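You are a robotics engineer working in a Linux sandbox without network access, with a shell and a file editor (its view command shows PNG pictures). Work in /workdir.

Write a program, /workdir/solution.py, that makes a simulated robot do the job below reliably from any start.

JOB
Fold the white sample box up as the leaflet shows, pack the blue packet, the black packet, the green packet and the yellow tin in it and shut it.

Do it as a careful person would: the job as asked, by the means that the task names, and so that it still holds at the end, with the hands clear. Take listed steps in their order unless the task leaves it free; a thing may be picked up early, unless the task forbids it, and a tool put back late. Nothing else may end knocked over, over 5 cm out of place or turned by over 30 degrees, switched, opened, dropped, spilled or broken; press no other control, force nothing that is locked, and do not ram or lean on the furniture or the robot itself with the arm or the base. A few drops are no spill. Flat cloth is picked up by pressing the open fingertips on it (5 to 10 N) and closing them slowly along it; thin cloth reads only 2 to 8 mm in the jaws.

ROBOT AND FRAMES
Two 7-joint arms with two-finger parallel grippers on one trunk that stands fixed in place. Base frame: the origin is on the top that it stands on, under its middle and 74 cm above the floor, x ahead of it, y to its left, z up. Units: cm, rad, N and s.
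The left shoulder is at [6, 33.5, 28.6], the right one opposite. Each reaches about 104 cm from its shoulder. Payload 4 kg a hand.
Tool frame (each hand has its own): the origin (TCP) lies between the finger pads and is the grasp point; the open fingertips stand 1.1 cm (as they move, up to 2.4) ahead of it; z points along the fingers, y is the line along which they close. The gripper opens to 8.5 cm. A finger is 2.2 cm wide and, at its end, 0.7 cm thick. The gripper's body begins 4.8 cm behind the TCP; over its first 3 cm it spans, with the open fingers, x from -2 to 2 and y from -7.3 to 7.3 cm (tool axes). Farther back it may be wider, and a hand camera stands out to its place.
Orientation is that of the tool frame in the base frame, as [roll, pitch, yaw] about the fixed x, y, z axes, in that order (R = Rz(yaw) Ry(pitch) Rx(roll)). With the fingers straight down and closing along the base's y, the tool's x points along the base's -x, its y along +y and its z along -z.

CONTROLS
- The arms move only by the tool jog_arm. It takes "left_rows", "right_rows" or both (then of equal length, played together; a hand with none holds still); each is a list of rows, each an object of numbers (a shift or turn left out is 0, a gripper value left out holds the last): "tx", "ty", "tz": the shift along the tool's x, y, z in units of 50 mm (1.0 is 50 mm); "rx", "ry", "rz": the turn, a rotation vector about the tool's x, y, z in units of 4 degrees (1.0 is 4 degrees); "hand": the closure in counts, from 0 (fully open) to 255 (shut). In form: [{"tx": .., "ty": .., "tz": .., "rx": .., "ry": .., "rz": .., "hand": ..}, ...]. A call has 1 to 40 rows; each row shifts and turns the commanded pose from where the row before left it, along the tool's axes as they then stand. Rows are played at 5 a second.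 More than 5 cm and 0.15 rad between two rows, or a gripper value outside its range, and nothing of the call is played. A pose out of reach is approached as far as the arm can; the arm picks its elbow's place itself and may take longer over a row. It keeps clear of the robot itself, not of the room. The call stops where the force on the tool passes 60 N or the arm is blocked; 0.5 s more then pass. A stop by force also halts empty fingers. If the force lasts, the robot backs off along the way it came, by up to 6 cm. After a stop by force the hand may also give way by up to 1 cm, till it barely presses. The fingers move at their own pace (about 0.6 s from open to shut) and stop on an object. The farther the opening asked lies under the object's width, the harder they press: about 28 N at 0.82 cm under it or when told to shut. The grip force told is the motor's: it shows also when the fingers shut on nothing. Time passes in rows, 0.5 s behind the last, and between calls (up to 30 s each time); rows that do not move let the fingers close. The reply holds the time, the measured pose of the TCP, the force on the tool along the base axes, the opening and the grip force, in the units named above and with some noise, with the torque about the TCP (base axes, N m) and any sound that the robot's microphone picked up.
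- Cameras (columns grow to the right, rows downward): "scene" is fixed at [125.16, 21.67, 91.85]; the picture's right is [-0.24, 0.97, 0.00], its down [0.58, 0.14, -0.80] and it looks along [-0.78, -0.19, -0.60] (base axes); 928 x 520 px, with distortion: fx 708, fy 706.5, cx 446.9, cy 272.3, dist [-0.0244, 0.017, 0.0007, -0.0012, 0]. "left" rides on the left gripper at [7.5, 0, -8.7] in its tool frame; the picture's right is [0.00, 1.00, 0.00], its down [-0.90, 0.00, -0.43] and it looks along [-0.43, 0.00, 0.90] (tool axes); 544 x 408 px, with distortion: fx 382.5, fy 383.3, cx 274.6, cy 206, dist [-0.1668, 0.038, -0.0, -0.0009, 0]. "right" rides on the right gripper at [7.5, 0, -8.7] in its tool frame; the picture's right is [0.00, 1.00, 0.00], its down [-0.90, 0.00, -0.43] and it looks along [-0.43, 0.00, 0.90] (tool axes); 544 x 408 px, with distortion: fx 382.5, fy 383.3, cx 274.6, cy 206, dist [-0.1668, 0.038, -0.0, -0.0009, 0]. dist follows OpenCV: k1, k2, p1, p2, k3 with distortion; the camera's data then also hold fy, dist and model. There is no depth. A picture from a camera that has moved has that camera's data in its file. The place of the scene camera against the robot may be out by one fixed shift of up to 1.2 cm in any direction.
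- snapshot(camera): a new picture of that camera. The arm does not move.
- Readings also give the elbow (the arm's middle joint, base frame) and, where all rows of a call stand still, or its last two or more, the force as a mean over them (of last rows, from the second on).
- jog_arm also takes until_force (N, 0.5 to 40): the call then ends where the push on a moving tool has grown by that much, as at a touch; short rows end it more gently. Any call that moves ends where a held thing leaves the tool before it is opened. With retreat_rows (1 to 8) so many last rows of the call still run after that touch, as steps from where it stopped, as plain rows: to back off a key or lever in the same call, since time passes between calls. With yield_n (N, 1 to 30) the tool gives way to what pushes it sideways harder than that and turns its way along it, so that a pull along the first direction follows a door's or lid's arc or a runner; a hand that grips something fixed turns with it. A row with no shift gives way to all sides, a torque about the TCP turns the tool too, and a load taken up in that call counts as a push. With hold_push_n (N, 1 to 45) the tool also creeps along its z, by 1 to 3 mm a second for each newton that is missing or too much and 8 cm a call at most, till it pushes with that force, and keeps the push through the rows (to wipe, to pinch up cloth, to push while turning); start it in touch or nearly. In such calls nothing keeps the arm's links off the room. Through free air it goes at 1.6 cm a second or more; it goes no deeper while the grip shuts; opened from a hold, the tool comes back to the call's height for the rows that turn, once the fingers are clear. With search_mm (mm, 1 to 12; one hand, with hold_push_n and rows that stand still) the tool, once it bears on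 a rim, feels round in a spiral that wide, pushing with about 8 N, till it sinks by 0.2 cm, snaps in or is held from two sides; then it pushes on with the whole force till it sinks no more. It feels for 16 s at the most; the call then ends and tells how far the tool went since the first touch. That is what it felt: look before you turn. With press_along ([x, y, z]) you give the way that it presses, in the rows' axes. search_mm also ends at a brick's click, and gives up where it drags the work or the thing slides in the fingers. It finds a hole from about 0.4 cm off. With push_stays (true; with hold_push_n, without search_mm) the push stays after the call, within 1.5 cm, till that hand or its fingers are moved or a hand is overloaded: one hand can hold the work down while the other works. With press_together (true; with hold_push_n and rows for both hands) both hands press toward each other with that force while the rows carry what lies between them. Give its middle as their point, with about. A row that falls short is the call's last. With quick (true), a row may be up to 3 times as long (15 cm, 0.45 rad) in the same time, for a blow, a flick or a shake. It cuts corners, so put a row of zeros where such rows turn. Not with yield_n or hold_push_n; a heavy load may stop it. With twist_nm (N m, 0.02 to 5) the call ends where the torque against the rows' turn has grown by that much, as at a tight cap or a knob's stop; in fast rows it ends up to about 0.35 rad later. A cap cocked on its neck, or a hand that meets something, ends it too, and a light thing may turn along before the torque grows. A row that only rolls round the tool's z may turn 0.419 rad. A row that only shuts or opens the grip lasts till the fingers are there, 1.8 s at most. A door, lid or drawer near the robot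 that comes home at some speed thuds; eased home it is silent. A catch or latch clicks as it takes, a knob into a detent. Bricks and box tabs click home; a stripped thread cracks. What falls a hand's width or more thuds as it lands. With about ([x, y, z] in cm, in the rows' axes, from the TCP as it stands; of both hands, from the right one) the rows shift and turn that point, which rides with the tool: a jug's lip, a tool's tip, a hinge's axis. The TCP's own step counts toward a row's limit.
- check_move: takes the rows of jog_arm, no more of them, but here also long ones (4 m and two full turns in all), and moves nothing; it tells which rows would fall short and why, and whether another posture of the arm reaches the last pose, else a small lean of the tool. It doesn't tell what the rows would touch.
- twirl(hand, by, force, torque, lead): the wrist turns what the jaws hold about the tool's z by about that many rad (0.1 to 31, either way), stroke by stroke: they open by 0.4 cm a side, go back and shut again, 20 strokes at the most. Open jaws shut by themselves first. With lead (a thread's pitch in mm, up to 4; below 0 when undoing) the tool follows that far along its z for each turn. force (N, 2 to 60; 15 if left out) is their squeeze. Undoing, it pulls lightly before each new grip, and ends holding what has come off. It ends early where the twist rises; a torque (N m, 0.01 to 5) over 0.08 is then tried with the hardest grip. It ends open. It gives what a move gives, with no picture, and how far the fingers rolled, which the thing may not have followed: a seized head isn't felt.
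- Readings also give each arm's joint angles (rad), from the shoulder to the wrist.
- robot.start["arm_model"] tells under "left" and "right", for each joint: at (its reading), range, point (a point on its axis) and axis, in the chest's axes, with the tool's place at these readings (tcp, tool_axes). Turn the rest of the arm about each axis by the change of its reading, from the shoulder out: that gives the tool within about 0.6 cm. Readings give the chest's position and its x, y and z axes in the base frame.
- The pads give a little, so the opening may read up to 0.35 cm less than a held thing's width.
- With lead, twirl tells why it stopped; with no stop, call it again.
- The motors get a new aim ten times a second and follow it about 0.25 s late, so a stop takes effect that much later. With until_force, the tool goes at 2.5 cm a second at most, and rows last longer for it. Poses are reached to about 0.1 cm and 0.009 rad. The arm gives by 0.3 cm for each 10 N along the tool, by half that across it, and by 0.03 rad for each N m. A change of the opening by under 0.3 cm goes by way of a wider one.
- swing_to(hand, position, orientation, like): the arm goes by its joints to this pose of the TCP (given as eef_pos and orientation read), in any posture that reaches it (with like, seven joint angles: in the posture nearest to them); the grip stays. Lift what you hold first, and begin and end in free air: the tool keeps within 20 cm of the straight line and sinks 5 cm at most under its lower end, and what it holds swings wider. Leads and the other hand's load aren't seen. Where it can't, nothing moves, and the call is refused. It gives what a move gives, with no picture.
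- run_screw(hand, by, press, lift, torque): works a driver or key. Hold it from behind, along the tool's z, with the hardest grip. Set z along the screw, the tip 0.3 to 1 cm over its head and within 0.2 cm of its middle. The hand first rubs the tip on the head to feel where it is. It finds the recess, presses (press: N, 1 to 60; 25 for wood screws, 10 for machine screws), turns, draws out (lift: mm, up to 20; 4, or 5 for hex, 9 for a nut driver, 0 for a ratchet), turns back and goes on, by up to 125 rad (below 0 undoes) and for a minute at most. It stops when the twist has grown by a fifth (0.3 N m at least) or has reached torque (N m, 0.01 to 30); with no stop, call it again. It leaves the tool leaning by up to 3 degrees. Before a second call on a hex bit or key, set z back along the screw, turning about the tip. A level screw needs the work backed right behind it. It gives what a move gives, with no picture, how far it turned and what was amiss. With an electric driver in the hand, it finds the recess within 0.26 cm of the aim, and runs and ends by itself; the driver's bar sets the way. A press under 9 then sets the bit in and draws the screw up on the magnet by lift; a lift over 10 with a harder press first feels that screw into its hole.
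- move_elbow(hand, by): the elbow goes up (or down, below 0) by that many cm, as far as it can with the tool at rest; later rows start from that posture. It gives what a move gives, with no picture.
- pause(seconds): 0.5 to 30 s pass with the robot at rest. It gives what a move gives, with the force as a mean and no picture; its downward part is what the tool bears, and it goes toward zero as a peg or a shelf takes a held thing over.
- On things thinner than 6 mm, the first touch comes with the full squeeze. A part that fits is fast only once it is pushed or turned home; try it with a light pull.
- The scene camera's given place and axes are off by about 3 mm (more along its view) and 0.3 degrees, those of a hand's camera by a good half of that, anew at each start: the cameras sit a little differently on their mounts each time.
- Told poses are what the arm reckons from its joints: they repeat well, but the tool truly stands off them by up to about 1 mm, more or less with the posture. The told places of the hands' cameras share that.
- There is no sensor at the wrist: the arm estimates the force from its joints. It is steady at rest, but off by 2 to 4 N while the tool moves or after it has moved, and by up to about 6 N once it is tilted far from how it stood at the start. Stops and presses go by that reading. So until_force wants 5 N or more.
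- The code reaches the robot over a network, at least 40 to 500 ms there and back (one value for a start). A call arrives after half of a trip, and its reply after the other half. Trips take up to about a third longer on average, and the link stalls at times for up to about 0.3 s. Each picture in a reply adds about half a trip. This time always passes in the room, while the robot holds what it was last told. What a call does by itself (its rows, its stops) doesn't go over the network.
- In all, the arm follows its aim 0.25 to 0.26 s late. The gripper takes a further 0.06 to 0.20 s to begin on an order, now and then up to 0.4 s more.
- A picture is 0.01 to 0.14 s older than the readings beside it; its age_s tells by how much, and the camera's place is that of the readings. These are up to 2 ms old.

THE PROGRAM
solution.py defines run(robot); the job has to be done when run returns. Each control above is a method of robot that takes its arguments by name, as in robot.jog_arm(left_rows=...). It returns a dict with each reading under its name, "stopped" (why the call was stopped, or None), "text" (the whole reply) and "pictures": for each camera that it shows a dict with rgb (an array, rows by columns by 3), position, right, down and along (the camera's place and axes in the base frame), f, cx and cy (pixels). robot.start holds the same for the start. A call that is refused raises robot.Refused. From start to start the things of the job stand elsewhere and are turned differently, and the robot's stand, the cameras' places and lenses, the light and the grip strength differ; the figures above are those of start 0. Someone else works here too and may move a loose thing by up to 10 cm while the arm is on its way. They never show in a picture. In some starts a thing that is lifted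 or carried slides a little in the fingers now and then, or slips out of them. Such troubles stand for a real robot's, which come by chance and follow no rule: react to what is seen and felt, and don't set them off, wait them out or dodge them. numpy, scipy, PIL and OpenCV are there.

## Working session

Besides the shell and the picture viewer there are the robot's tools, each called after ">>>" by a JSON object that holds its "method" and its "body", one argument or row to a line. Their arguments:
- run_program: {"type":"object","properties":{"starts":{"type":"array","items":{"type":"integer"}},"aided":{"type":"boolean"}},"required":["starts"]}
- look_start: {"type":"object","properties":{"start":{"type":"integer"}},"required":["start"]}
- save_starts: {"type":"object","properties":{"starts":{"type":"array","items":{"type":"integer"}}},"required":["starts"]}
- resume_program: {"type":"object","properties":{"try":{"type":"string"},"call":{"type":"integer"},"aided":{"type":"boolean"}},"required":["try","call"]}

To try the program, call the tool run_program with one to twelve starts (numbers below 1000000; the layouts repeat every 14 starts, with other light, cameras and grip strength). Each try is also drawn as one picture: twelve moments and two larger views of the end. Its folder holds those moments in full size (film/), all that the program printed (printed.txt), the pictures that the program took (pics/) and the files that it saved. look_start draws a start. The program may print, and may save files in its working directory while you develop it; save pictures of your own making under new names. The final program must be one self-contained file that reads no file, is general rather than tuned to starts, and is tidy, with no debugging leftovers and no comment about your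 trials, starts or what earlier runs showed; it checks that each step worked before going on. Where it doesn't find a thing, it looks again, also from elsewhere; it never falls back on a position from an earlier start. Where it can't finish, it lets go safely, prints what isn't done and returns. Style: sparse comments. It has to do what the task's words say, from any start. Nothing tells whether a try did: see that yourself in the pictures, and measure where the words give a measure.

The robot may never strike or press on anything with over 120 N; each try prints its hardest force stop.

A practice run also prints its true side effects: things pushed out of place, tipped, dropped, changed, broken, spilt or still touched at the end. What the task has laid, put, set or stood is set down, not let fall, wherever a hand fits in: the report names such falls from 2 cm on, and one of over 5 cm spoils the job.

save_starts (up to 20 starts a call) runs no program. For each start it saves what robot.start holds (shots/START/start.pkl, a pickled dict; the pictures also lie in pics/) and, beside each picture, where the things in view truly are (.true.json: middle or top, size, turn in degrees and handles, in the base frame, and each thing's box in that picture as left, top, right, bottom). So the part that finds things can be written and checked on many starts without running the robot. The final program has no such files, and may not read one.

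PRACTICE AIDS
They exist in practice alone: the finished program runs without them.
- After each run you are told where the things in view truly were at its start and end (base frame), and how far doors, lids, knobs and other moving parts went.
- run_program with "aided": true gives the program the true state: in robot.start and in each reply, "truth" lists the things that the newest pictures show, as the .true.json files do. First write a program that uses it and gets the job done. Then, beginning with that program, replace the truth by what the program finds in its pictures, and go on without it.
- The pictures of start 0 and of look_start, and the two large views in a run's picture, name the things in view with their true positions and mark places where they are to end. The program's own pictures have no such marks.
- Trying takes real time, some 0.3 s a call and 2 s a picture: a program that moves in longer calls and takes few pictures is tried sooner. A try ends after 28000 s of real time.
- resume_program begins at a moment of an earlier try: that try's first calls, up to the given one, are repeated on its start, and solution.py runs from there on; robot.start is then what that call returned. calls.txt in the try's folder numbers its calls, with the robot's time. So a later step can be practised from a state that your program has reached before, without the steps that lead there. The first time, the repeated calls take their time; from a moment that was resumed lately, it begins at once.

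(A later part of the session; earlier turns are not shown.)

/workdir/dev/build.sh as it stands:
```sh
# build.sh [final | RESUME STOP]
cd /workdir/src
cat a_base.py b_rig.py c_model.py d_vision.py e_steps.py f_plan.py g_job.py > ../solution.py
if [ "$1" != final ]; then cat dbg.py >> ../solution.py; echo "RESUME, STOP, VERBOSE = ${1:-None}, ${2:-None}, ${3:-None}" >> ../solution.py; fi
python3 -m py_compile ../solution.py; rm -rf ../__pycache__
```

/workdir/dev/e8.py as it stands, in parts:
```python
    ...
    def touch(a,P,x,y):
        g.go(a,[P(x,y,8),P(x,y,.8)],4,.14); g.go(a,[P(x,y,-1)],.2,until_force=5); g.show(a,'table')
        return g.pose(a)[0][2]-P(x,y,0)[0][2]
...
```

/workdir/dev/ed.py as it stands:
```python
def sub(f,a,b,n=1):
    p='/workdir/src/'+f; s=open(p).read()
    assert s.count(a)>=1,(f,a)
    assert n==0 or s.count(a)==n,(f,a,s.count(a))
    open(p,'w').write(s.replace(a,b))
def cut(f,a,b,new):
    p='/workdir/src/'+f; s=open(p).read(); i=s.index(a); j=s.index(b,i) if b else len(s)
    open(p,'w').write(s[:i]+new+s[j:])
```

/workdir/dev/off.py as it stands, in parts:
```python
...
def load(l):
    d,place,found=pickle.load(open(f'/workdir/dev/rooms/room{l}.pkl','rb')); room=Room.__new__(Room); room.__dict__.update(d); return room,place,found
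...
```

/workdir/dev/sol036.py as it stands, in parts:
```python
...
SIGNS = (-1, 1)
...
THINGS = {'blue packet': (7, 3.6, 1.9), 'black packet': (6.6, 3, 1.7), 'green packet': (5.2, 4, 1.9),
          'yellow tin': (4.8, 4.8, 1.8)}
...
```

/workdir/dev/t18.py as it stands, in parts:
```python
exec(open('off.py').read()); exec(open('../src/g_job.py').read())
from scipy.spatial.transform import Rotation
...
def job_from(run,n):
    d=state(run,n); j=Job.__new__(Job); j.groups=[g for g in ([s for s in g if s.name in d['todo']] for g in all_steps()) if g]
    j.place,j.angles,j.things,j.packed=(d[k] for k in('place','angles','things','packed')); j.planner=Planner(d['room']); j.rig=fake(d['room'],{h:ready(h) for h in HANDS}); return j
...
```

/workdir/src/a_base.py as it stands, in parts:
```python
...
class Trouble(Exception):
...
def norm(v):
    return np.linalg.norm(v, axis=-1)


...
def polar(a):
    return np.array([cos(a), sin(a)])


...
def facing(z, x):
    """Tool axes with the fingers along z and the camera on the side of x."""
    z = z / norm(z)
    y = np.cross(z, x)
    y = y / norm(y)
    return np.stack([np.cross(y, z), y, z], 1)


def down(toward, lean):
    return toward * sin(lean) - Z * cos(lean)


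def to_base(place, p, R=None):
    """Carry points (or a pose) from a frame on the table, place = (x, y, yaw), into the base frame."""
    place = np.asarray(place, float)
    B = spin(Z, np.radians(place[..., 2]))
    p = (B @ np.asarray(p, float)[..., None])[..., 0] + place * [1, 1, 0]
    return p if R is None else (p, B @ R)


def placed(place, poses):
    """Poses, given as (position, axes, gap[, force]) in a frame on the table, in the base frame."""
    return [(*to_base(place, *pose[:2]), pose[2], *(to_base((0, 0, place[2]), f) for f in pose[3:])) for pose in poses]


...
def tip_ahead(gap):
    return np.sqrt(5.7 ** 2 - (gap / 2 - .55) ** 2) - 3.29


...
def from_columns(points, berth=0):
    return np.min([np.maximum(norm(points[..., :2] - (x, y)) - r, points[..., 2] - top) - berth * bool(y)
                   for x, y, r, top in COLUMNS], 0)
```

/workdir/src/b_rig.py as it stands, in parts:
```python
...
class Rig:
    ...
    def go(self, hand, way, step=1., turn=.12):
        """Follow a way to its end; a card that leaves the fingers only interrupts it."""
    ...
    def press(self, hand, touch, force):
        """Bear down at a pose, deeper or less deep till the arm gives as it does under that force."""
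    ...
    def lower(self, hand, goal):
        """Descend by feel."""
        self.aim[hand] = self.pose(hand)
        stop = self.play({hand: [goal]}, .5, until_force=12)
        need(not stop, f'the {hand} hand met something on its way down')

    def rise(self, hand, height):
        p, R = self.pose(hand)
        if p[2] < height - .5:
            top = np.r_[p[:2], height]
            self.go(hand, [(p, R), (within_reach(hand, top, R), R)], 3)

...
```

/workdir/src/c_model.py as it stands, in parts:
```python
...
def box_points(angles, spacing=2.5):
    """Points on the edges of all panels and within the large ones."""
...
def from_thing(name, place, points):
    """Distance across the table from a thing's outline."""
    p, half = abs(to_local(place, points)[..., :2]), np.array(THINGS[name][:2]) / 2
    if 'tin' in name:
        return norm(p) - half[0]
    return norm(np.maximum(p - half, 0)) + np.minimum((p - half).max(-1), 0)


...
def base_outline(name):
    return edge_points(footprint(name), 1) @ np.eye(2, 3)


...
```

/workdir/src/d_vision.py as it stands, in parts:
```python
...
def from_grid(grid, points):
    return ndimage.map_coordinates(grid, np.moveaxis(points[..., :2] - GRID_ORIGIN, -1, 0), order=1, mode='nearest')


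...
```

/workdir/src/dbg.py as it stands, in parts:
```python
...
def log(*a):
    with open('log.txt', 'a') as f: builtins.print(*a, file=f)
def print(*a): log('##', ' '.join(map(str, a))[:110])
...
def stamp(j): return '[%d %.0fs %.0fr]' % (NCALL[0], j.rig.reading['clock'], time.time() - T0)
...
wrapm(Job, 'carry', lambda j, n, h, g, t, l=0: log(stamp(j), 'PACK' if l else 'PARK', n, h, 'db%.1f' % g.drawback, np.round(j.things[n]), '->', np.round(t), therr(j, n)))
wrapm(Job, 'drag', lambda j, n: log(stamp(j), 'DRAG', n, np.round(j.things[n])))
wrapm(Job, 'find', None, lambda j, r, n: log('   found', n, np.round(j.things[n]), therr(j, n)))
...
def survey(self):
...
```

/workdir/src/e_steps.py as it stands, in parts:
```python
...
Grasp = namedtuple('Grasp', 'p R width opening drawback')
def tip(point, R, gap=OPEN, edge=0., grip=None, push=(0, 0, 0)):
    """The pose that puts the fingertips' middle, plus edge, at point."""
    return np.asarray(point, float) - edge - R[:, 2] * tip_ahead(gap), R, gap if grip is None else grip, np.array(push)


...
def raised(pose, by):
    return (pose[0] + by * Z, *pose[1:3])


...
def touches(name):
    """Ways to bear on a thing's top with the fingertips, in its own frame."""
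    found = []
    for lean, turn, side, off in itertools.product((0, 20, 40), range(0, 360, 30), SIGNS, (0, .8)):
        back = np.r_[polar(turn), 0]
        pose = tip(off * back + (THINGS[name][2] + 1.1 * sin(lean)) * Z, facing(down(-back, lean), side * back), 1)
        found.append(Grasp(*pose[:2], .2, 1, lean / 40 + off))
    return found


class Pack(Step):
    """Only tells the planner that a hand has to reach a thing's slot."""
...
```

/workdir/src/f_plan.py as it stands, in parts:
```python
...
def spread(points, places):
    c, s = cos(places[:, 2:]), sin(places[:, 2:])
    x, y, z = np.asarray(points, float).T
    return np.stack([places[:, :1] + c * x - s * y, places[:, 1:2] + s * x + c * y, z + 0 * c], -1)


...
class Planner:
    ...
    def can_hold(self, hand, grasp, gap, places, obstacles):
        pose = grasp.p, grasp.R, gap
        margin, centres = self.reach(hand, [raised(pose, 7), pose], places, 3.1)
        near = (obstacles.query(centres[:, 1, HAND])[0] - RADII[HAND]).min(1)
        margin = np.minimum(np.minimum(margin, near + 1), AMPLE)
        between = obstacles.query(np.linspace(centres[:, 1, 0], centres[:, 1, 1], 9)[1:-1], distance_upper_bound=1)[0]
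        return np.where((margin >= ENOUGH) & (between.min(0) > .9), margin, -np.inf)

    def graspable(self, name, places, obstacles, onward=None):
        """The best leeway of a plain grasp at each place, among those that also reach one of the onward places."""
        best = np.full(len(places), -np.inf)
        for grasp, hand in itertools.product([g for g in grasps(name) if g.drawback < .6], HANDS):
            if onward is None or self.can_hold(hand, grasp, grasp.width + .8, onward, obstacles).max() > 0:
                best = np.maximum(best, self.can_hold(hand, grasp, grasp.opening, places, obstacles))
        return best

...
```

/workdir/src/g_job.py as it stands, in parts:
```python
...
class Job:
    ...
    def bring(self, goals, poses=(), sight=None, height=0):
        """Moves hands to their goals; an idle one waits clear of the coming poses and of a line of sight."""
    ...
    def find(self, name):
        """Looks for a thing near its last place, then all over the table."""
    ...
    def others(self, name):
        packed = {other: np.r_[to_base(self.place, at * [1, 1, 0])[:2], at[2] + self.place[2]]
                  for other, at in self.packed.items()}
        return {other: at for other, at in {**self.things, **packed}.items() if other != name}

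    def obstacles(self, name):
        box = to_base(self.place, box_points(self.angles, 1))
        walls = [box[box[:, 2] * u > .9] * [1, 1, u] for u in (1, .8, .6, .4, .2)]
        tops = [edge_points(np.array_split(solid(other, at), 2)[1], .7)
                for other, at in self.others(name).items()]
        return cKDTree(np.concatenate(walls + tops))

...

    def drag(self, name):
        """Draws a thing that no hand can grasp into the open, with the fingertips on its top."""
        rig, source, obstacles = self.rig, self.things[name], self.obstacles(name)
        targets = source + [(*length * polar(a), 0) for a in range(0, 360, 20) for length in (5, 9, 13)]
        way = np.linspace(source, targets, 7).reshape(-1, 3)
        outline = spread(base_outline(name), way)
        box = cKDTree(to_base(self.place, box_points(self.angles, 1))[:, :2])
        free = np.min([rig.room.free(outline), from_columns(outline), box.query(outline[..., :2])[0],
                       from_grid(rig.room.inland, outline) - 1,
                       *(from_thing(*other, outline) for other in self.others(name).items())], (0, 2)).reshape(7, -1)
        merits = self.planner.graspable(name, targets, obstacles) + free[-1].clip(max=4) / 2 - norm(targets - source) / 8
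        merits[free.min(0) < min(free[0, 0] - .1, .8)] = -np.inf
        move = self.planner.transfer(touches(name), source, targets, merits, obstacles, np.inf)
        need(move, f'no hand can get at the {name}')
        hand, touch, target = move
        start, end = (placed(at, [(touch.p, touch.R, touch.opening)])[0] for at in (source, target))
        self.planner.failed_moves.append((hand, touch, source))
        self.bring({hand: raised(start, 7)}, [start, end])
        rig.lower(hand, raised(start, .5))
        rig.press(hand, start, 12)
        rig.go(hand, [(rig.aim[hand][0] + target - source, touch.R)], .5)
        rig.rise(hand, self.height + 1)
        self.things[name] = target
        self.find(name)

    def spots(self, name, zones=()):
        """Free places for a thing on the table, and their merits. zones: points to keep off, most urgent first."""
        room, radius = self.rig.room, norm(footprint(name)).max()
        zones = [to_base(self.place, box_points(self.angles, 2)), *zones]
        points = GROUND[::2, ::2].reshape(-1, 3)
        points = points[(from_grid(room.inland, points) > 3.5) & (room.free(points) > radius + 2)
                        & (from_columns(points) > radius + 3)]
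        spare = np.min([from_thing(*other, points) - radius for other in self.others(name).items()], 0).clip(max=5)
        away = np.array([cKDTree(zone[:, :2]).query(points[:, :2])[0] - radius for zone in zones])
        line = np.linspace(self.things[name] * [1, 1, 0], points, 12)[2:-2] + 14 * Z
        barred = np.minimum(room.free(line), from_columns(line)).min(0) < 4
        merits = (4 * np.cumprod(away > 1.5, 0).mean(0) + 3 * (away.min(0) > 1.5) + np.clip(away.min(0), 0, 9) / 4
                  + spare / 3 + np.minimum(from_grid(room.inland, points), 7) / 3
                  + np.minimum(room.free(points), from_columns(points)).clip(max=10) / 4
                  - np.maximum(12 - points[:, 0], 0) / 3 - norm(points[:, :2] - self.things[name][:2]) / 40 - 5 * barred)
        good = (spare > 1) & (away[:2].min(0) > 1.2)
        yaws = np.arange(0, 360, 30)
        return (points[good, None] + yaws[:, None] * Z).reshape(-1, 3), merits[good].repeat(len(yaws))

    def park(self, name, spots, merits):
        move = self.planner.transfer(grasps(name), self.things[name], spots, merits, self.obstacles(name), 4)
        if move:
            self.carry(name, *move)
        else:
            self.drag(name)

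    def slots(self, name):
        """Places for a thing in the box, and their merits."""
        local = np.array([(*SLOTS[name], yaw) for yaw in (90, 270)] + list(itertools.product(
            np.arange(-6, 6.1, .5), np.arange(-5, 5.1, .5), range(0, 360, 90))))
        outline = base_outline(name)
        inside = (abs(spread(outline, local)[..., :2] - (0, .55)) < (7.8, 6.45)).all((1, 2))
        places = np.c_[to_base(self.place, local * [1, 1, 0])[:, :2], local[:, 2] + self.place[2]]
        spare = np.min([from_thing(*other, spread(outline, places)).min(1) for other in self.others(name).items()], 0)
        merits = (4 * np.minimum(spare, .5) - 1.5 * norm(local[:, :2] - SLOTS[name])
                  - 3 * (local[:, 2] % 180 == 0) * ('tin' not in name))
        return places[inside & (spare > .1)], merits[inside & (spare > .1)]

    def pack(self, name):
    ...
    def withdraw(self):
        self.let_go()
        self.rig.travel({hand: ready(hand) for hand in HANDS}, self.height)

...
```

```bash
cd /workdir/src; python3 - <<'EOF'
exec(open('../dev/ed.py').read())
sub('g_job.py',"target - source, touch.R)]","target - source, end[1])]")
EOF
cd ../runs; for d in 05[0-8]_*; do [ -f $d/log.txt ] && grep -B1 "^   found" $d/log.txt | grep -v "^--" | paste - - | grep "PA[CR]K" | sed "s/^/$d /" | sed 's/  */ /g' | cut -c1-190; done
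```

```text
051_start113 [385 1119s 1211r] PACK yellow tin right db0.5 [17. 29. 0.] -> [ 18. -11. 87.] err [6.1 6.4]	 found yellow tin [11. 23. 0.] err [-0.1 0.2]
051_start117 [332 1054s 1275r] PARK black packet left db0.5 [ 12. -22. 60.] -> [ 44. -16. 30.] err [ 0.9 -0.3]	 found black packet [ 11. -22. 39.] err [ 0. -0.2]
051_start12 [268 825s 1010r] PARK blue packet right db1.0 [46. -4. 0.] -> [ 2. -46. 240.] err [ 1.1 -3.7]	 found blue packet [45. -0. 7.] err [ 0.3 -0.1]
058_start148 [216 695s 826r] PARK yellow tin right db0.5 [41. 30. 0.] -> [14. 26. 30.] err [-2.05 1.8 ]	 found yellow tin [43. 28. 0.] err [-0.15 -0.1 ]
058_start148 [344 1058s 1125r] PACK blue packet right db0.0 [26. 6. 0.] -> [ 33. 14. 391.] err [2.74 3.64]	 found blue packet [23. 3. 99.] err [0. 0.1]
058_start152 [95 260s 263r] PARK yellow tin right db0.5 [28. 2. 0.] -> [ 8. 12. 30.] err [-4.53 2.31]	 found yellow tin [32. -0. 0.] err [-0.2 0. ]
```

```bash
cd /workdir/dev; cat > t32.py <<'EOF'
exec(open('t18.py').read().split("if __name__")[0])
class Done(Exception): pass
for run,n,name in (('058_start148',384,'yellow tin'),('058_start151',318,'green packet'),('058_start141',374,'green packet'),('058_start152',453,'blue packet')):
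    j=job_from(run,n); print(run,j.place,j.things); tr=j.planner.transfer
    def transfer(holds,source,*a):
        t=time.time(); m=tr(holds,source,*a)
        if m:
            h,g,t2=m; print('   ','touch' if g.width<1 else 'grasp','worst',a[-1],h,'db%.1f'%g.drawback,to_base(source,g.p,g.R)[1][:,2],'->',t2,'take %.1f'%j.planner.can_hold(h,g,g.opening,source[None],a[2])[0],'%.1fs'%(time.time()-t)); j.planner.failed_moves.append((h,g,source)); raise Done
    j.planner.transfer=transfer
    for k in range(8):
        try: j.pack(name)
        except Done: pass
        except Trouble as e: print('   ',e); break
EOF
python3 t32.py; (python3 t4.py 0 1 2 3 4 5 6 > a.txt &  python3 t4.py 7 8 9 10 11 12 13 > b.txt; wait; cat a.txt b.txt)
```

```text
058_start148 [ 35.84  12.88 300.94] {'yellow tin': array([14., 26., 30.])}
    grasp worst 2.6 right db0.5 [-0.13  0.22 -0.97] -> [ 38.42  17.34 300.94] take 2.5 0.1s
    grasp worst 2.6 left db1.0 [-0.25  0.43 -0.87] -> [ 38.42  17.34 300.94] take 1.2 0.1s
    grasp worst 2.6 right db0.5 [-0.25  0.07 -0.97] -> [ 38.42  17.34 480.94] take 2.5 0.1s
    grasp worst 2.6 left db1.0 [-0.48  0.13 -0.87] -> [ 38.42  17.34 480.94] take 0.9 0.1s
    grasp worst 4 right db1.0 [-0.25  0.43 -0.87] -> [14. 20. 30.] take 2.5 0.3s
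    touch worst inf left db1.0 [ 0.    0.64 -0.77] -> [19. 26. 30.] take 2.5 0.3s
    touch worst inf right db0.5 [-0.17  0.3  -0.94] -> [19. 26. 30.] take 2.5 0.2s
    touch worst inf left db1.0 [-0.32  0.56 -0.77] -> [11.5  21.67 30.  ] take 2.5 0.3s
058_start151 [ 13.86 -19.82 328.24] {'green packet': array([ 1. , 24.4,  1.5]), 'yellow tin': array([17.8, 22.9,  0. ])}
    touch worst inf right db1.0 [-0.34  0.55 -0.77] -> [ 7.89 18.61  1.5 ] take 2.5 0.3s
    touch worst inf left db1.0 [-0.34  0.55 -0.77] -> [ 5.5  16.61  1.5 ] take 1.8 0.3s
    touch worst inf right db1.0 [-0.34  0.55 -0.77] -> [ 7.89 18.61  1.5 ] take 2.5 0.3s
    touch worst inf left db1.8 [-0.34  0.55 -0.77] -> [ 7.89 18.61  1.5 ] take 2.3 0.3s
    touch worst inf right db1.8 [-0.34  0.55 -0.77] -> [ 7.89 18.61  1.5 ] take 2.5 0.3s
    touch worst inf left db1.0 [-0.34  0.55 -0.77] -> [ 5.5  16.61  1.5 ] take 1.8 0.3s
    touch worst inf right db1.0 [-0.34  0.55 -0.77] -> [ 7.89 18.61  1.5 ] take 2.5 0.4s
    touch worst inf left db1.8 [-0.34  0.55 -0.77] -> [ 7.89 18.61  1.5 ] take 2.3 0.3s
058_start141 [ 22.54 -17.     1.16] {'green packet': array([  9.4,  28.7, 199.5]), 'yellow tin': array([16.95, 29.35,  0.  ])}
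    no hand can get at the green packet
058_start152 [ 23.71   3.27 253.15] {'blue packet': array([  4., -48., 300.]), 'black packet': array([ 14., -22.,   0.]), 'green packet': array([ 0., 12., 30.]), 'yellow tin': array([ 8., 12., 30.])}
    grasp worst 2.6 right db1.0 [-0.25  0.43 -0.87] -> [ 22.63   6.95 343.15] take 2.5 0.1s
    grasp worst 4 right db1.0 [-0.25  0.43 -0.87] -> [ 26. -20.   0.] take 2.5 0.1s
    no hand can get at the blue packet
0 s-L0.8 
   MOVE [ 46   6 115] n=16 grips=1 34s hit=['blu', 'gre', 'yel']: s+L1.7!bla e--L2.3 e+-L2.3 e-+R1.8 e++L1.8 innL2.4 froL1.2 flaL2.4 w-R1.6 
   MOVE [ 40  16 175] n=9 grips=1 8s hit=['bla']: w+L2.4 bluL2.5 blaL2.5 greL2.5 yelL2.5 bacR2.5 lidR2.5
1 s-R2.4 
   MOVE [27 -6 80] n=14 grips=1 8s hit=[]: s+L1.6 e+-R2.5 e--R2.2 
   MOVE [ 25 -16  10] n=8 grips=1 11s hit=['blu']: e-+L2.4 e++L2.4 
   MOVE [21 -4 30] n=7 grips=1 6s hit=['gre']: innL2.3 
   MOVE [21 -4 50] n=3 grips=1 4s hit=[]: froL1.3 
   MOVE [ 15 -20 -20] n=11 grips=1 7s hit=[]: flaR2.2 w+L1.9 
   MOVE [ 15 -20 -30] n=2 grips=1 4s hit=[]: w-R1.3 bluL2.4 blaL2.5 greL2.4 yelL2.5 
   MOVE [ 19 -14 -80] n=6 grips=1 4s hit=[]: bacR2.5 
   MOVE [23 36 10] n=26 grips=1 3s hit=[]: lidL1.7
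2 s-L2.4 s+L1.6 e+-L2.5 e++R2.5 e--L2.4 
   MOVE [ 57 -10 -15] n=17 grips=1 16s hit=[]: e-+L2.5 innR2.5 froR1.5 flaL1.5 
   MOVE [55 -6  5] n=3 grips=1 14s hit=[]: w-R2.4 w+L2.1 bluL2.5 blaL2.5 greL2.5 yelL2.5 bacL2.5 lidL2.5
3 s-L2.1 s+R2.0 e--L2.5 e+-L2.5 e++R2.5 
   MOVE [ 61  -5 176] n=12 grips=1 18s hit=[]: e-+R1.6 innL2.5 froL1.9 flaR1.6 
   MOVE [ 55   1 176] n=4 grips=1 14s hit=[]: w-R2.3 w+L1.7 bluL2.5 blaL2.5 greL2.5 yelL2.5 bacR2.5 lidR2.5
4 
   MOVE [ 21 -32  43] n=3 grips=1 1s hit=[]: s+L2.3 
   MOVE [ 41 -26  83] n=11 grips=1 8s hit=['gre']: s-R2.2 e--R2.4 e+-R2.3 
   MOVE [  41  -32 -117] n=17 grips=1 10s hit=['blu', 'bla']: e++R2.5 e-+R2.4 innL2.4 
   MOVE [ 41 -30  93] n=16 grips=1 5s hit=[]: froR2.3 w+L1.8 
   MOVE [  19  -20 -117] n=20 grips=2 6s hit=[]: flaR2.4 w-L1.7 bluL2.5 blaL2.5 greL2.5 yelL2.5 bacR2.5 
   MOVE [  31  -30 -137] n=7 grips=1 5s hit=[]: lidR2.5
5 
   MOVE [ 23 -30  33] n=8 grips=1 2s hit=['blu', 'bla', 'gre', 'yel']: s+L1.8 
   MOVE [  35  -34 -107] n=22 grips=1 8s hit=[]: s-L2.4 e--L2.5 e++R2.4 e-+R2.3 
   MOVE [ 31 -40  33] n=17 grips=1 8s hit=[]: e+-R2.4 innR1.9 froR2.3 flaL2.3 
   MOVE [  23  -22 -107] n=18 grips=1 6s hit=[]: w-L2.4 w+R2.4 bluL2.5 blaL2.5 greL2.5 yelL2.5 bacR2.5 
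   MOVE [  31  -30 -137] n=5 grips=1 5s hit=[]: lidR2.5
6 s-L2.4 
   MOVE [  53   -9 -157] n=7 grips=1 22s hit=[]: s+L2.3 e--L2.5 e+-L2.5 e++R2.5 e-+R2.5 innL2.5 
   MOVE [ 47 -29  13] n=18 grips=1 9s hit=[]: froR1.3 flaL2.5 w+L2.3 
   MOVE [ 47 -17 -17] n=7 grips=1 12s hit=[]: w-L2.4 bluL2.5 blaL2.5 greR2.5 yelL2.5 bacL2.5 lidL2.5Traceback (most recent call last):
  File "/workdir/dev/t4.py", line 4, in <module>
    room,place,found=load(l); P=Planner(room); angles={}; boxes=[(place,{})]; groups=[list(g) for g in G]; out=[]; things=dict(found)
                     ~~~~^^^
  File "<string>", line 6, in load
FileNotFoundError: [Errno 2] No such file or directory: '/workdir/dev/rooms/room7.pkl'
```

```bash
cd /workdir/src; python3 - <<'EOF'
exec(open('../dev/ed.py').read())
cut('e_steps.py',"    for lean, turn, side, off in","    return found\n\n\nclass Pack",'''    for lean, turn, side, off in itertools.product((0, 20, 40, 55), range(0, 360, 30), SIGNS, (0, .8, 1.5)):
        back = np.r_[polar(turn), 0]
        R = facing(down(-back, lean), side * back)
        if from_thing(name, np.zeros(3), off * back) < -.6:
            p = tip(off * back + THINGS[name][2] * Z, R, 1, 1.1 * side * R[:, 0] * np.sign(-lean))[0]
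            found.append(Grasp(p, R, .2, 1, lean / 40 + 1.5 * off))
''')
cut('g_job.py',"    def drag(","    def spots(",'''    def drag(self, name, hand, touch, target):
        """Draws a thing over the table, with the fingertips on its top."""
        rig, source = self.rig, self.things[name]
        start, end = (placed(at, [(touch.p, touch.R, touch.opening)])[0] for at in (source, target))
        self.planner.failed_moves.append((hand, touch, source))
        self.bring({hand: raised(start, 7)}, [start, end])
        rig.lower(hand, raised(start, .5))
        rig.press(hand, start, 12)
        rig.go(hand, [(rig.aim[hand][0] + target - source, end[1])], .5)
        rig.rise(hand, self.height + 1)
        self.things[name] = target
        self.find(name)

    def clearings(self, name):
        """Places that a thing can be dragged to and then grasped at, and their merits."""
        room, source = self.rig.room, self.things[name]
        targets = source + [(*length * polar(a), 0) for a in range(0, 360, 20) for length in (5, 9, 13)]
        outline = spread(base_outline(name), np.linspace(source, targets, 7).reshape(-1, 3))
        box = cKDTree(to_base(self.place, box_points(self.angles, 1))[:, :2])
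        free = np.min([room.free(outline), from_columns(outline), box.query(outline[..., :2])[0],
                       from_grid(room.inland, outline) - 1,
                       *(from_thing(*other, outline) for other in self.others(name).items())], (0, 2)).reshape(7, -1)
        merits = (self.planner.graspable(name, targets, self.obstacles(name)) + free[-1].clip(max=4) / 2
                  - norm(targets - source) / 8)
        good = free.min(0) > min(free[0, 0] - .1, .8)
        return targets[good], merits[good]

''')
cut('g_job.py',"    def park(","    def slots(",'''    def park(self, name, spots, merits):
        """Moves a thing to one of the spots or, where it lies badly for a grasp, into the open first."""
        for action, holds, targets, worst in ((self.carry, grasps, (spots, merits), 4),
                                              (self.drag, touches, self.clearings(name), np.inf),
                                              (self.carry, grasps, (spots, merits), np.inf)):
            move = self.planner.transfer(holds(name), self.things[name], *targets, self.obstacles(name), worst)
            if move:
                action(name, *move)
                return
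        raise Trouble(f'no hand can move the {name}')

''')
sub('dbg.py',"lambda j, n: log(stamp(j), 'DRAG', n, np.round(j.things[n]))","lambda j, n, h, g, t: log(stamp(j), 'DRAG', n, h, 'db%.1f' % g.drawback, np.round(j.things[n]), '->', np.round(t))")
EOF
cd ../dev; cat > t33.py <<'EOF'
exec(open('off.py').read())
for g in touches('black packet')[::23]:
    c=g.p+g.R[:,2]*tip_ahead(1); e=[c+s*1.1*g.R[:,0] for s in (-1,1)]; print(g.R[:,2],'db%.1f'%g.drawback,min(e,key=lambda p:p[2]),max(e,key=lambda p:p[2]))
import glob,os
for l in range(14):
    runs=[d for d in sorted(glob.glob('../runs/0[45]*_start*')) if int(d.split('start')[1])%14==l and os.path.exists(d+'/survey.pkl')]
    f=sorted(glob.glob(runs[-1]+'/state*.pkl'))[0]; d=pickle.load(open(f,'rb')); pickle.dump((d['room'],d['place'],d['things']),open(f'rooms/room{l}.pkl','wb')); print(l,f)
EOF
python3 t33.py; python3 t32.py
```

```text
[-0. -0. -1.] db0.0 [1.1 0.  1.7] [1.1 0.  1.7]
[ 0. -0. -1.] db1.2 [ 0.15 -0.26  1.7 ] [ 0.15 -0.26  1.7 ]
[ 0.  0. -1.] db0.0 [-0.  -1.1  1.7] [-0.  -1.1  1.7]
[-0.3  -0.17 -0.94] db0.5 [1.79 1.03 0.95] [0.  0.  1.7]
[ 0.34 -0.   -0.94] db2.8 [-3.57  0.    0.95] [-1.5  0.   1.7]
[-0.3   0.17 -0.94] db1.7 [ 2.48 -1.43  0.95] [ 0.69 -0.4   1.7 ]
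[-0.   -0.64 -0.77] db1.0 [0.   1.69 0.29] [0.  0.  1.7]
[ 0.56  0.32 -0.77] db3.2 [-2.76 -1.59  0.29] [-1.3  -0.75  1.7 ]
[-0.82 -0.   -0.57] db2.6 [ 2.06  0.   -0.1 ] [0.8 0.  1.7]
[ 0.71 -0.41 -0.57] db1.4 [-1.09  0.63 -0.1 ] [0.  0.  1.7]
[-0.41  0.71 -0.57] db1.4 [ 0.63 -1.09 -0.1 ] [-0.   0.   1.7]
0 ../runs/058_start140/state028.pkl
1 ../runs/058_start141/state029.pkl
058_start148 [ 35.84  12.88 300.94] {'yellow tin': array([14., 26., 30.])}
    grasp worst 2.6 right db0.5 [-0.13  0.22 -0.97] -> [ 38.42  17.34 300.94] take 2.5 0.1s
    grasp worst 2.6 left db1.0 [-0.25  0.43 -0.87] -> [ 38.42  17.34 300.94] take 1.2 0.1s
    grasp worst 2.6 right db0.5 [-0.25  0.07 -0.97] -> [ 38.42  17.34 480.94] take 2.5 0.1s
    grasp worst 2.6 left db1.0 [-0.48  0.13 -0.87] -> [ 38.42  17.34 480.94] take 0.9 0.0s
    grasp worst 4 right db1.0 [-0.25  0.43 -0.87] -> [14. 20. 30.] take 2.5 0.3s
    touch worst inf left db1.0 [ 0.    0.64 -0.77] -> [19. 26. 30.] take 2.5 0.3s
    touch worst inf right db0.5 [-0.17  0.3  -0.94] -> [19. 26. 30.] take 2.5 0.3s
    touch worst inf left db1.0 [-0.32  0.56 -0.77] -> [11.5  21.67 30.  ] take 2.5 0.3s
058_start151 [ 13.86 -19.82 328.24] {'green packet': array([ 1. , 24.4,  1.5]), 'yellow tin': array([17.8, 22.9,  0. ])}
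    touch worst inf left db1.0 [-0.34  0.55 -0.77] -> [ 7.89 18.61  1.5 ] take 2.3 0.5s
    touch worst inf right db1.0 [-0.34  0.55 -0.77] -> [ 7.89 18.61  1.5 ] take 1.9 0.4s
    touch worst inf right db1.4 [-0.72  0.39 -0.57] -> [ 7.89 18.61  1.5 ] take 2.1 0.5s
    touch worst inf left db1.0 [-0.34  0.55 -0.77] -> [ 7.89 18.61  1.5 ] take 2.3 0.4s
    touch worst inf right db1.0 [-0.34  0.55 -0.77] -> [ 7.89 18.61  1.5 ] take 1.9 0.5s
    touch worst inf left db2.2 [-0.34  0.55 -0.77] -> [ 7.89 18.61  1.5 ] take 2.5 0.5s
    touch worst inf left db1.4 [-0.72  0.39 -0.57] -> [ 5.5  16.61  1.5 ] take 2.1 0.5s
    touch worst inf right db1.4 [-0.72  0.39 -0.57] -> [ 5.5  16.61  1.5 ] take 2.1 0.4s
058_start141 [ 22.54 -17.     1.16] {'green packet': array([  9.4,  28.7, 199.5]), 'yellow tin': array([16.95, 29.35,  0.  ])}
    touch worst inf left db2.2 [-0.49  0.42 -0.77] -> [ 10.96  19.84 199.5 ] take 1.4 0.5s
    touch worst inf right db2.2 [-0.49  0.42 -0.77] -> [ 10.96  19.84 199.5 ] take 1.4 0.4s
    touch worst inf right db1.7 [-0.26  0.22 -0.94] -> [ 10.96  19.84 199.5 ] take 0.7 0.6s
    touch worst inf left db2.2 [-0.21  0.61 -0.77] -> [ 10.96  19.84 199.5 ] take 1.3 0.5s
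    touch worst inf right db1.7 [-0.11  0.32 -0.94] -> [ 10.96  19.84 199.5 ] take 0.7 0.5s
    touch worst inf left db3.2 [-0.49  0.42 -0.77] -> [ 10.96  19.84 199.5 ] take 2.0 0.5s
    touch worst inf right db2.8 [-0.26  0.22 -0.94] -> [ 10.96  19.84 199.5 ] take 1.4 0.5s
    touch worst inf left db2.2 [-0.49  0.42 -0.77] -> [ 10.96  19.84 199.5 ] take 1.4 0.5s
058_start152 [ 23.71   3.27 253.15] {'blue packet': array([  4., -48., 300.]), 'black packet': array([ 14., -22.,   0.]), 'green packet': array([ 0., 12., 30.]), 'yellow tin': array([ 8., 12., 30.])}
    grasp worst 2.6 right db1.0 [-0.25  0.43 -0.87] -> [ 22.63   6.95 343.15] take 2.5 0.1s
    grasp worst 4 right db1.0 [-0.25  0.43 -0.87] -> [ 26. -20.   0.] take 2.5 0.1s
    grasp worst inf right db2.5 [-0.25  0.43 -0.87] -> [ 26. -20.   0.] take 2.5 0.1s
    grasp worst inf right db1.0 [-0.25  0.43 -0.87] -> [ 26. -20.   0.] take 2.5 0.1s
    grasp worst inf right db2.5 [-0.25  0.43 -0.87] -> [ 26. -20.   0.] take 2.5 0.1s
    grasp worst inf right db1.0 [-0.25  0.43 -0.87] -> [ 26. -20.   0.] take 2.5 0.1s
    grasp worst inf right db3.5 [-0.35  0.61 -0.71] -> [ 26. -20.   0.] take 1.7 0.2s
    grasp worst inf right db2.5 [-0.25  0.43 -0.87] -> [ 26. -20.   0.] take 2.5 0.2sTraceback (most recent call last):
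  File "/workdir/dev/t33.py", line 7, in <module>
    f=sorted(glob.glob(runs[-1]+'/state*.pkl'))[0]; d=pickle.load(open(f,'rb')); pickle.dump((d['room'],d['place'],d['things']),open(f'rooms/room{l}.pkl','wb')); print(l,f)
                       ~~~~^^^^
IndexError: list index out of range
```

```bash
cd /workdir/src; python3 - <<'EOF'
exec(open('../dev/ed.py').read())
sub('e_steps.py',"1.1 * side * R[:, 0] * np.sign(-lean))","1.1 * side * R[:, 0] * (lean > 0))")
EOF
cd ../dev; sed -i "s/os.path.exists(d+'\/survey.pkl')/os.path.exists(d+'\/survey.pkl') and glob.glob(d+'\/state*.pkl')/" t33.py; python3 t33.py; python3 t32.py | grep -A3 "151\|141"; (python3 t4.py 0 8 10 12 1 11 > a.txt &  python3 t4.py 7 9 13 4 5 > b.txt; wait; cat a.txt b.txt | tr -d '\n' | sed 's/\([a-z][LR][0-9.]*\)\([0-9]\+ \)/\1\n\2/g;s/  */ /g')
```

```text
[-0. -0. -1.] db0.0 [1.1 0.  1.7] [1.1 0.  1.7]
[ 0. -0. -1.] db1.2 [ 0.15 -0.26  1.7 ] [ 0.15 -0.26  1.7 ]
[ 0.  0. -1.] db0.0 [-0.  -1.1  1.7] [-0.  -1.1  1.7]
[-0.3  -0.17 -0.94] db0.5 [0.  0.  1.7] [-1.79 -1.03  2.45]
[ 0.34 -0.   -0.94] db2.8 [-1.5  0.   1.7] [ 0.57 -0.    2.45]
[-0.3   0.17 -0.94] db1.7 [ 0.69 -0.4   1.7 ] [-1.1   0.63  2.45]
[-0.   -0.64 -0.77] db1.0 [0.  0.  1.7] [-0.   -1.69  3.11]
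[ 0.56  0.32 -0.77] db3.2 [-1.3  -0.75  1.7 ] [0.16 0.09 3.11]
[-0.82 -0.   -0.57] db2.6 [0.8 0.  1.7] [-0.46  0.    3.5 ]
[ 0.71 -0.41 -0.57] db1.4 [0.  0.  1.7] [ 1.09 -0.63  3.5 ]
[-0.41  0.71 -0.57] db1.4 [0.  0.  1.7] [-0.63  1.09  3.5 ]
0 ../runs/058_start140/state028.pkl
1 ../runs/058_start141/state029.pkl
058_start151 [ 13.86 -19.82 328.24] {'green packet': array([ 1. , 24.4,  1.5]), 'yellow tin': array([17.8, 22.9,  0. ])}
    touch worst inf right db1.0 [-0.34  0.55 -0.77] -> [ 7.89 18.61  1.5 ] take 2.5 0.4s
    touch worst inf left db1.4 [-0.43  0.7  -0.57] -> [ 7.89 18.61  1.5 ] take 2.5 0.4s
    touch worst inf right db1.0 [-0.34  0.55 -0.77] -> [ 7.89 18.61  1.5 ] take 2.1 0.4s
--
058_start141 [ 22.54 -17.     1.16] {'green packet': array([  9.4,  28.7, 199.5]), 'yellow tin': array([16.95, 29.35,  0.  ])}
    touch worst inf right db3.6 [-0.62  0.53 -0.57] -> [ 10.96  19.84 199.5 ] take 0.8 0.6s
    touch worst inf left db3.6 [-0.62  0.53 -0.57] -> [  7.14  15.9  199.5 ] take 0.8 0.6s
    touch worst inf right db3.6 [-0.62  0.53 -0.57] -> [  7.14  15.9  199.5 ] take 0.8 0.5s
0 MOVE [ 26 -6 115] n=5 grips=1 2s hit=['gre']: s-L1.8 s+R1.3 e--R2.3 e++L0.8 MOVE [ 42 8 125] n=9 grips=1 29s hit=['yel']: e-+R2.5 e+-L2.5!bla innL2.
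4 froL2.
3 flaL2.
1 w-L2.1 w+R2.0 bluL2.
5 blaL2.
5 greL2.
5 yelL2.
5 MOVE [ 42 8 175] n=6 grips=1 8s hit=[]: bacR2.
5 lidR2.5
8 s-R2.5!bla MOVE [ 40 10 -59] n=15 grips=1 37s hit=['blu', 'bla']: s+R2.5 e-+L2.5!yel e+-R2.5 e++L2.5 e--R2.4 innL2.
4 froR1.
7 w-L2.4 flaL1.
4 MOVE [ 34 8 -59] n=4 grips=1 10s hit=[]: w+R2.4 bluL2.
5 blaL2.
5 greL2.
5 yelL2.
5 bacL2.
5 lidL1.41
0 MOVE [ 32 -3 145] n=11 grips=1 2s hit=['blu', 'gre', 'yel']: s+R2.4 s-L2.3 e-+R2.5 e--L2.3 e++R2.0 e+-L2.0 innL2.
5 MOVE [ 40 7 135] n=6 grips=1 5s hit=[]: froL1.
4 w+R2.4 w-L2.4 MOVE [ 22 9 -105] n=13 grips=1 5s hit=[]: flaL2.
4 bluR2.
5 blaL2.
5 greR2.
5 yelR2.
5 bacL2.
4 MOVE [ 38 9 -175] n=9 grips=1 4s hit=[]: lidR2.51
2 MOVE [ 33 -6 142] n=12 grips=1 2s hit=['blu', 'bla', 'gre', 'yel']: s-R2.5 s+R2.4 e-+R2.3 e--L2.3 e+-L2.3 e++L1.4 innL2.
5 MOVE [39 -4 52] n=10 grips=1 5s hit=[]: froR1.
8 w+R1.8 w-L1.8 flaR0.
6 bluL2.
4 blaR2.
5 greR2.
5 yelL2.
5 MOVE [39 -4 2] n=6 grips=1 5s hit=[]: bacL2.
5 lidL2.5
1 s-R2.4 MOVE [ 27 -18 150] n=8 grips=1 7s hit=[]: s+L1.2 e--L2.3 e+-L2.3 MOVE [ 25 4 -180] n=12 grips=1 11s hit=['blu']: e-+R2.3 e++R1.6 MOVE [ 21 2 150] n=4 grips=1 6s hit=[]: innR2.
4 MOVE [ 23 2 120] n=4 grips=1 4s hit=[]: froR1.
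2 MOVE [ 23 8 170] n=6 grips=1 5s hit=[]: w-L2.0 MOVE [ 13 -16 -30] n=17 grips=1 4s hit=[]: flaR2.
4 w+L1.2 bluL2.
4 blaL2.
5 greL2.
5 yelL2.
5 MOVE [ 23 -2 -20] n=8 grips=1 3s hit=[]: bacL2.
5 MOVE [23 36 10] n=20 grips=1 3s hit=[]: lidL1.71
1 s-L2.3 MOVE [ 28 -8 -172] n=5 grips=1 12s hit=[]: s+L1.7 e-+R2.5 e--L2.4 e+-L2.4 MOVE [ 30 -32 18] n=22 grips=1 11s hit=[]: e++L2.3 innR2.
2 froR1.
4 w+R2.2 flaR1.
0 MOVE [ 28 -30 -2] n=3 grips=1 5s hit=[]: w-L1.6 bluL2.
5 blaL2.
5 greL2.
4 yelL2.
5 MOVE [28 26 -2] n=29 grips=1 6s hit=[]: bacL2.
5 lidL1.3Traceback (most recent call last):
  File "/workdir/dev/t33.py", line 7, in <module>
    f=sorted(glob.glob(runs[-1]+'/state*.pkl'))[0]; d=pickle.load(open(f,'rb')); pickle.dump((d['room'],d['place'],d['things']),open(f'rooms/room{l}.pkl','wb')); print(l,f)
                       ~~~~^^^^
IndexError: list index out of range
Traceback (most recent call last):
  File "/workdir/dev/t4.py", line 4, in <module>
    room,place,found=load(l); P=Planner(room); angles={}; boxes=[(place,{})]; groups=[list(g) for g in G]; out=[]; things=dict(found)
                     ~~~~^^^
  File "<string>", line 6, in load
FileNotFoundError: [Errno 2] No such file or directory: '/workdir/dev/rooms/room7.pkl'
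```

```bash
cd /workdir; sh dev/build.sh; cat >> solution.py <<'EOF'

def experiment(j):
    j.park('green packet', *j.spots('green packet'))
    rnd = np.random.default_rng(int(j.rig.reading['clock']))
    for name in list(THINGS) * 2:
        j.planner.failed_moves.clear()
        lean, off = rnd.choice([0, 20, 40, 55]), rnd.choice([0, 0, .8, 1.5])
        holds = [g for g in touches(name) if abs(g.drawback - lean / 40 - 1.5 * off) < .01]
        t, m = j.clearings(name); m = m + rnd.random(len(m)) * 3 + 3 * (norm(t - j.things[name]) > 8)
        move = j.planner.transfer([holds[i] for i in rnd.permutation(len(holds))], j.things[name], t, m, j.obstacles(name), 99)
        if move:
            log('lean', lean, 'off', off, 'z', to_base(j.things[name], move[1].p, move[1].R)[1][:, 2])
            try: j.drag(name, *move)
            except Trouble as e: log(e); j.withdraw()
    j.groups = []
    return True
Job.advance = experiment
EOF
```

```text
(no output)
```

>>> {"method": "run_program", "body": {
  "starts": [11,151],
  "aided": true
}}

```text
start 11: the program ran to its end; ended at 329 s after 104 calls; force stops 0; side effects: none; picture: runs/060_start11/film.png
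truly, at the start (base frame, cm): white sample box middle [19.9, -7.7, 0.2], turned -161.0 degrees; blue packet middle [28.6, 16.1, 1.0], turned 104.0 degrees; white sample box inside top [19.9, -7.9, 0.3], turned -161.0 degrees; black packet middle [27.9, 28.1, 0.9], turned -35.0 degrees; green packet middle [1.5, 24.2, 1.0], turned -175.0 degrees; yellow tin middle [17.9, 22.7, 0.9], turned 78.0 degrees; white sample box left side middle [30.5, -4.1, 0.2], turned to 0.0 degrees (shut 90.0, open 0.0); white sample box left front ear middle [27.2, 5.6, 0.2], turned to -0.0 degrees (shut 90.0, open 0.0); white sample box left back ear middle [33.8, -13.8, 0.2], turned to 0.0 degrees (shut 90.0, open 0.0); white sample box front wall middle [16.6, 2.0, 0.2], turned to -0.0 degrees (shut 90.0, open 0.0); white sample box wall top middle [15.7, 4.7, 0.2], turned to -0.0 degrees (shut 90.0, open 0.0); white sample box back wall middle [23.2, -17.4, 0.2], turned to -0.0 degrees (shut 90.0, open 0.0); white sample box inner wall middle [14.8, 7.4, 0.2], turned to -0.0 degrees (shut 90.0, open 0.0); white sample box left lid wing middle [36.0, -23.6, 0.2], turned to 0.0 degrees (shut 90.0, open 0.0); white sample box lid middle [26.3, -26.6, 0.2], turned to -0.0 degrees (shut 90.0, open 0.0); white sample box right side middle [9.3, -11.3, 0.2], turned to -0.0 degrees (shut 90.0, open 0.0)
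truly, at the end (base frame, cm): white sample box middle [19.9, -7.7, 0.2], turned -161.0 degrees; blue packet middle [17.8, 17.1, 1.0], turned 104.0 degrees; white sample box inside top [19.9, -7.9, 0.3], turned -161.0 degrees; black packet middle [23.8, 24.9, 0.9], turned -38.0 degrees; green packet middle [4.7, 14.5, 1.0], turned -179.0 degrees; yellow tin middle [18.4, 32.1, 0.9], turned 79.0 degrees; white sample box lid flap middle [29.2, -35.3, 0.2], turned to 0.0 degrees (shut 90.0, open 0.0); white sample box left lid wing middle [36.0, -23.6, 0.2], turned to 0.0 degrees (shut 90.0, open 0.0); white sample box lid middle [26.3, -26.6, 0.2], turned to -0.0 degrees (shut 90.0, open 0.0)
truly, parts that move: white sample box left side turns from 90 (shut) to 0 (open) degrees: 0 at the start, 0 to 0 on the way, 0 at the end; white sample box left front ear turns from 90 (shut) to 0 (open) degrees: -0 at the start, -0 to -0 on the way, -0 at the end; white sample box left back ear turns from 90 (shut) to 0 (open) degrees: 0 at the start, 0 to 0 on the way, 0 at the end; white sample box front wall turns from 90 (shut) to 0 (open) degrees: -0 at the start, -0 to -0 on the way, -0 at the end; white sample box wall top turns from 90 (shut) to 0 (open) degrees: -0 at the start, -0 to -0 on the way, -0 at the end; white sample box back wall turns from 90 (shut) to 0 (open) degrees: -0 at the start, -0 to -0 on the way, -0 at the end; white sample box inner wall turns from 90 (shut) to 0 (open) degrees: -0 at the start, -0 to -0 on the way, -0 at the end; white sample box left lid wing turns from 90 (shut) to 0 (open) degrees: 0 at the start, 0 to 0 on the way, 0 at the end

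start 151: the program ran to its end; ended at 264 s after 100 calls; force stops 1, the hardest at 60 N; side effects: none; picture: runs/060_start151/film.png
truly, at the start (base frame, cm): white sample box middle [19.9, -7.7, 0.2], turned -161.0 degrees; blue packet middle [28.6, 16.1, 1.0], turned 104.0 degrees; white sample box inside top [19.9, -7.9, 0.3], turned -161.0 degrees; black packet middle [27.9, 28.1, 0.9], turned -35.0 degrees; green packet middle [1.5, 24.2, 1.0], turned -175.0 degrees; yellow tin middle [17.9, 22.7, 0.9], turned 78.0 degrees; white sample box left side middle [30.5, -4.1, 0.2], turned to 0.0 degrees (shut 90.0, open 0.0); white sample box left front ear middle [27.2, 5.6, 0.2], turned to -0.0 degrees (shut 90.0, open 0.0); white sample box left back ear middle [33.8, -13.8, 0.2], turned to 0.0 degrees (shut 90.0, open 0.0); white sample box front wall middle [16.6, 2.0, 0.2], turned to -0.0 degrees (shut 90.0, open 0.0); white sample box wall top middle [15.7, 4.7, 0.2], turned to -0.0 degrees (shut 90.0, open 0.0); white sample box back wall middle [23.2, -17.4, 0.2], turned to -0.0 degrees (shut 90.0, open 0.0); white sample box inner wall middle [14.8, 7.4, 0.2], turned to -0.0 degrees (shut 90.0, open 0.0); white sample box left lid wing middle [36.0, -23.6, 0.2], turned to 0.0 degrees (shut 90.0, open 0.0); white sample box lid middle [26.3, -26.6, 0.2], turned to -0.0 degrees (shut 90.0, open 0.0); white sample box right side middle [9.3, -11.3, 0.2], turned to -0.0 degrees (shut 90.0, open 0.0)
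truly, at the end (base frame, cm): white sample box middle [19.9, -7.7, 0.2], turned -161.0 degrees; blue packet middle [18.0, 23.5, 1.0], turned 106.0 degrees; white sample box inside top [19.9, -7.9, 0.3], turned -161.0 degrees; black packet middle [30.6, 27.3, 0.9], turned -44.0 degrees; green packet middle [7.0, 17.2, 1.0], turned 180.0 degrees; yellow tin middle [29.0, 23.5, 0.9], turned 77.0 degrees; white sample box lid flap middle [29.2, -35.3, 0.2], turned to 0.0 degrees (shut 90.0, open 0.0); white sample box left lid wing middle [36.0, -23.6, 0.2], turned to 0.0 degrees (shut 90.0, open 0.0); white sample box lid middle [26.3, -26.6, 0.2], turned to -0.0 degrees (shut 90.0, open 0.0)
truly, parts that move: white sample box left side turns from 90 (shut) to 0 (open) degrees: 0 at the start, 0 to 0 on the way, 0 at the end; white sample box left front ear turns from 90 (shut) to 0 (open) degrees: -0 at the start, -0 to -0 on the way, -0 at the end; white sample box left back ear turns from 90 (shut) to 0 (open) degrees: 0 at the start, 0 to 0 on the way, 0 at the end; white sample box front wall turns from 90 (shut) to 0 (open) degrees: -0 at the start, -0 to -0 on the way, -0 at the end; white sample box wall top turns from 90 (shut) to 0 (open) degrees: -0 at the start, -0 to -0 on the way, -0 at the end; white sample box back wall turns from 90 (shut) to 0 (open) degrees: -0 at the start, -0 to -0 on the way, -0 at the end; white sample box inner wall turns from 90 (shut) to 0 (open) degrees: -0 at the start, -0 to -0 on the way, -0 at the end; white sample box left lid wing turns from 90 (shut) to 0 (open) degrees: 0 at the start, 0 to 0 on the way, 0 at the end
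```

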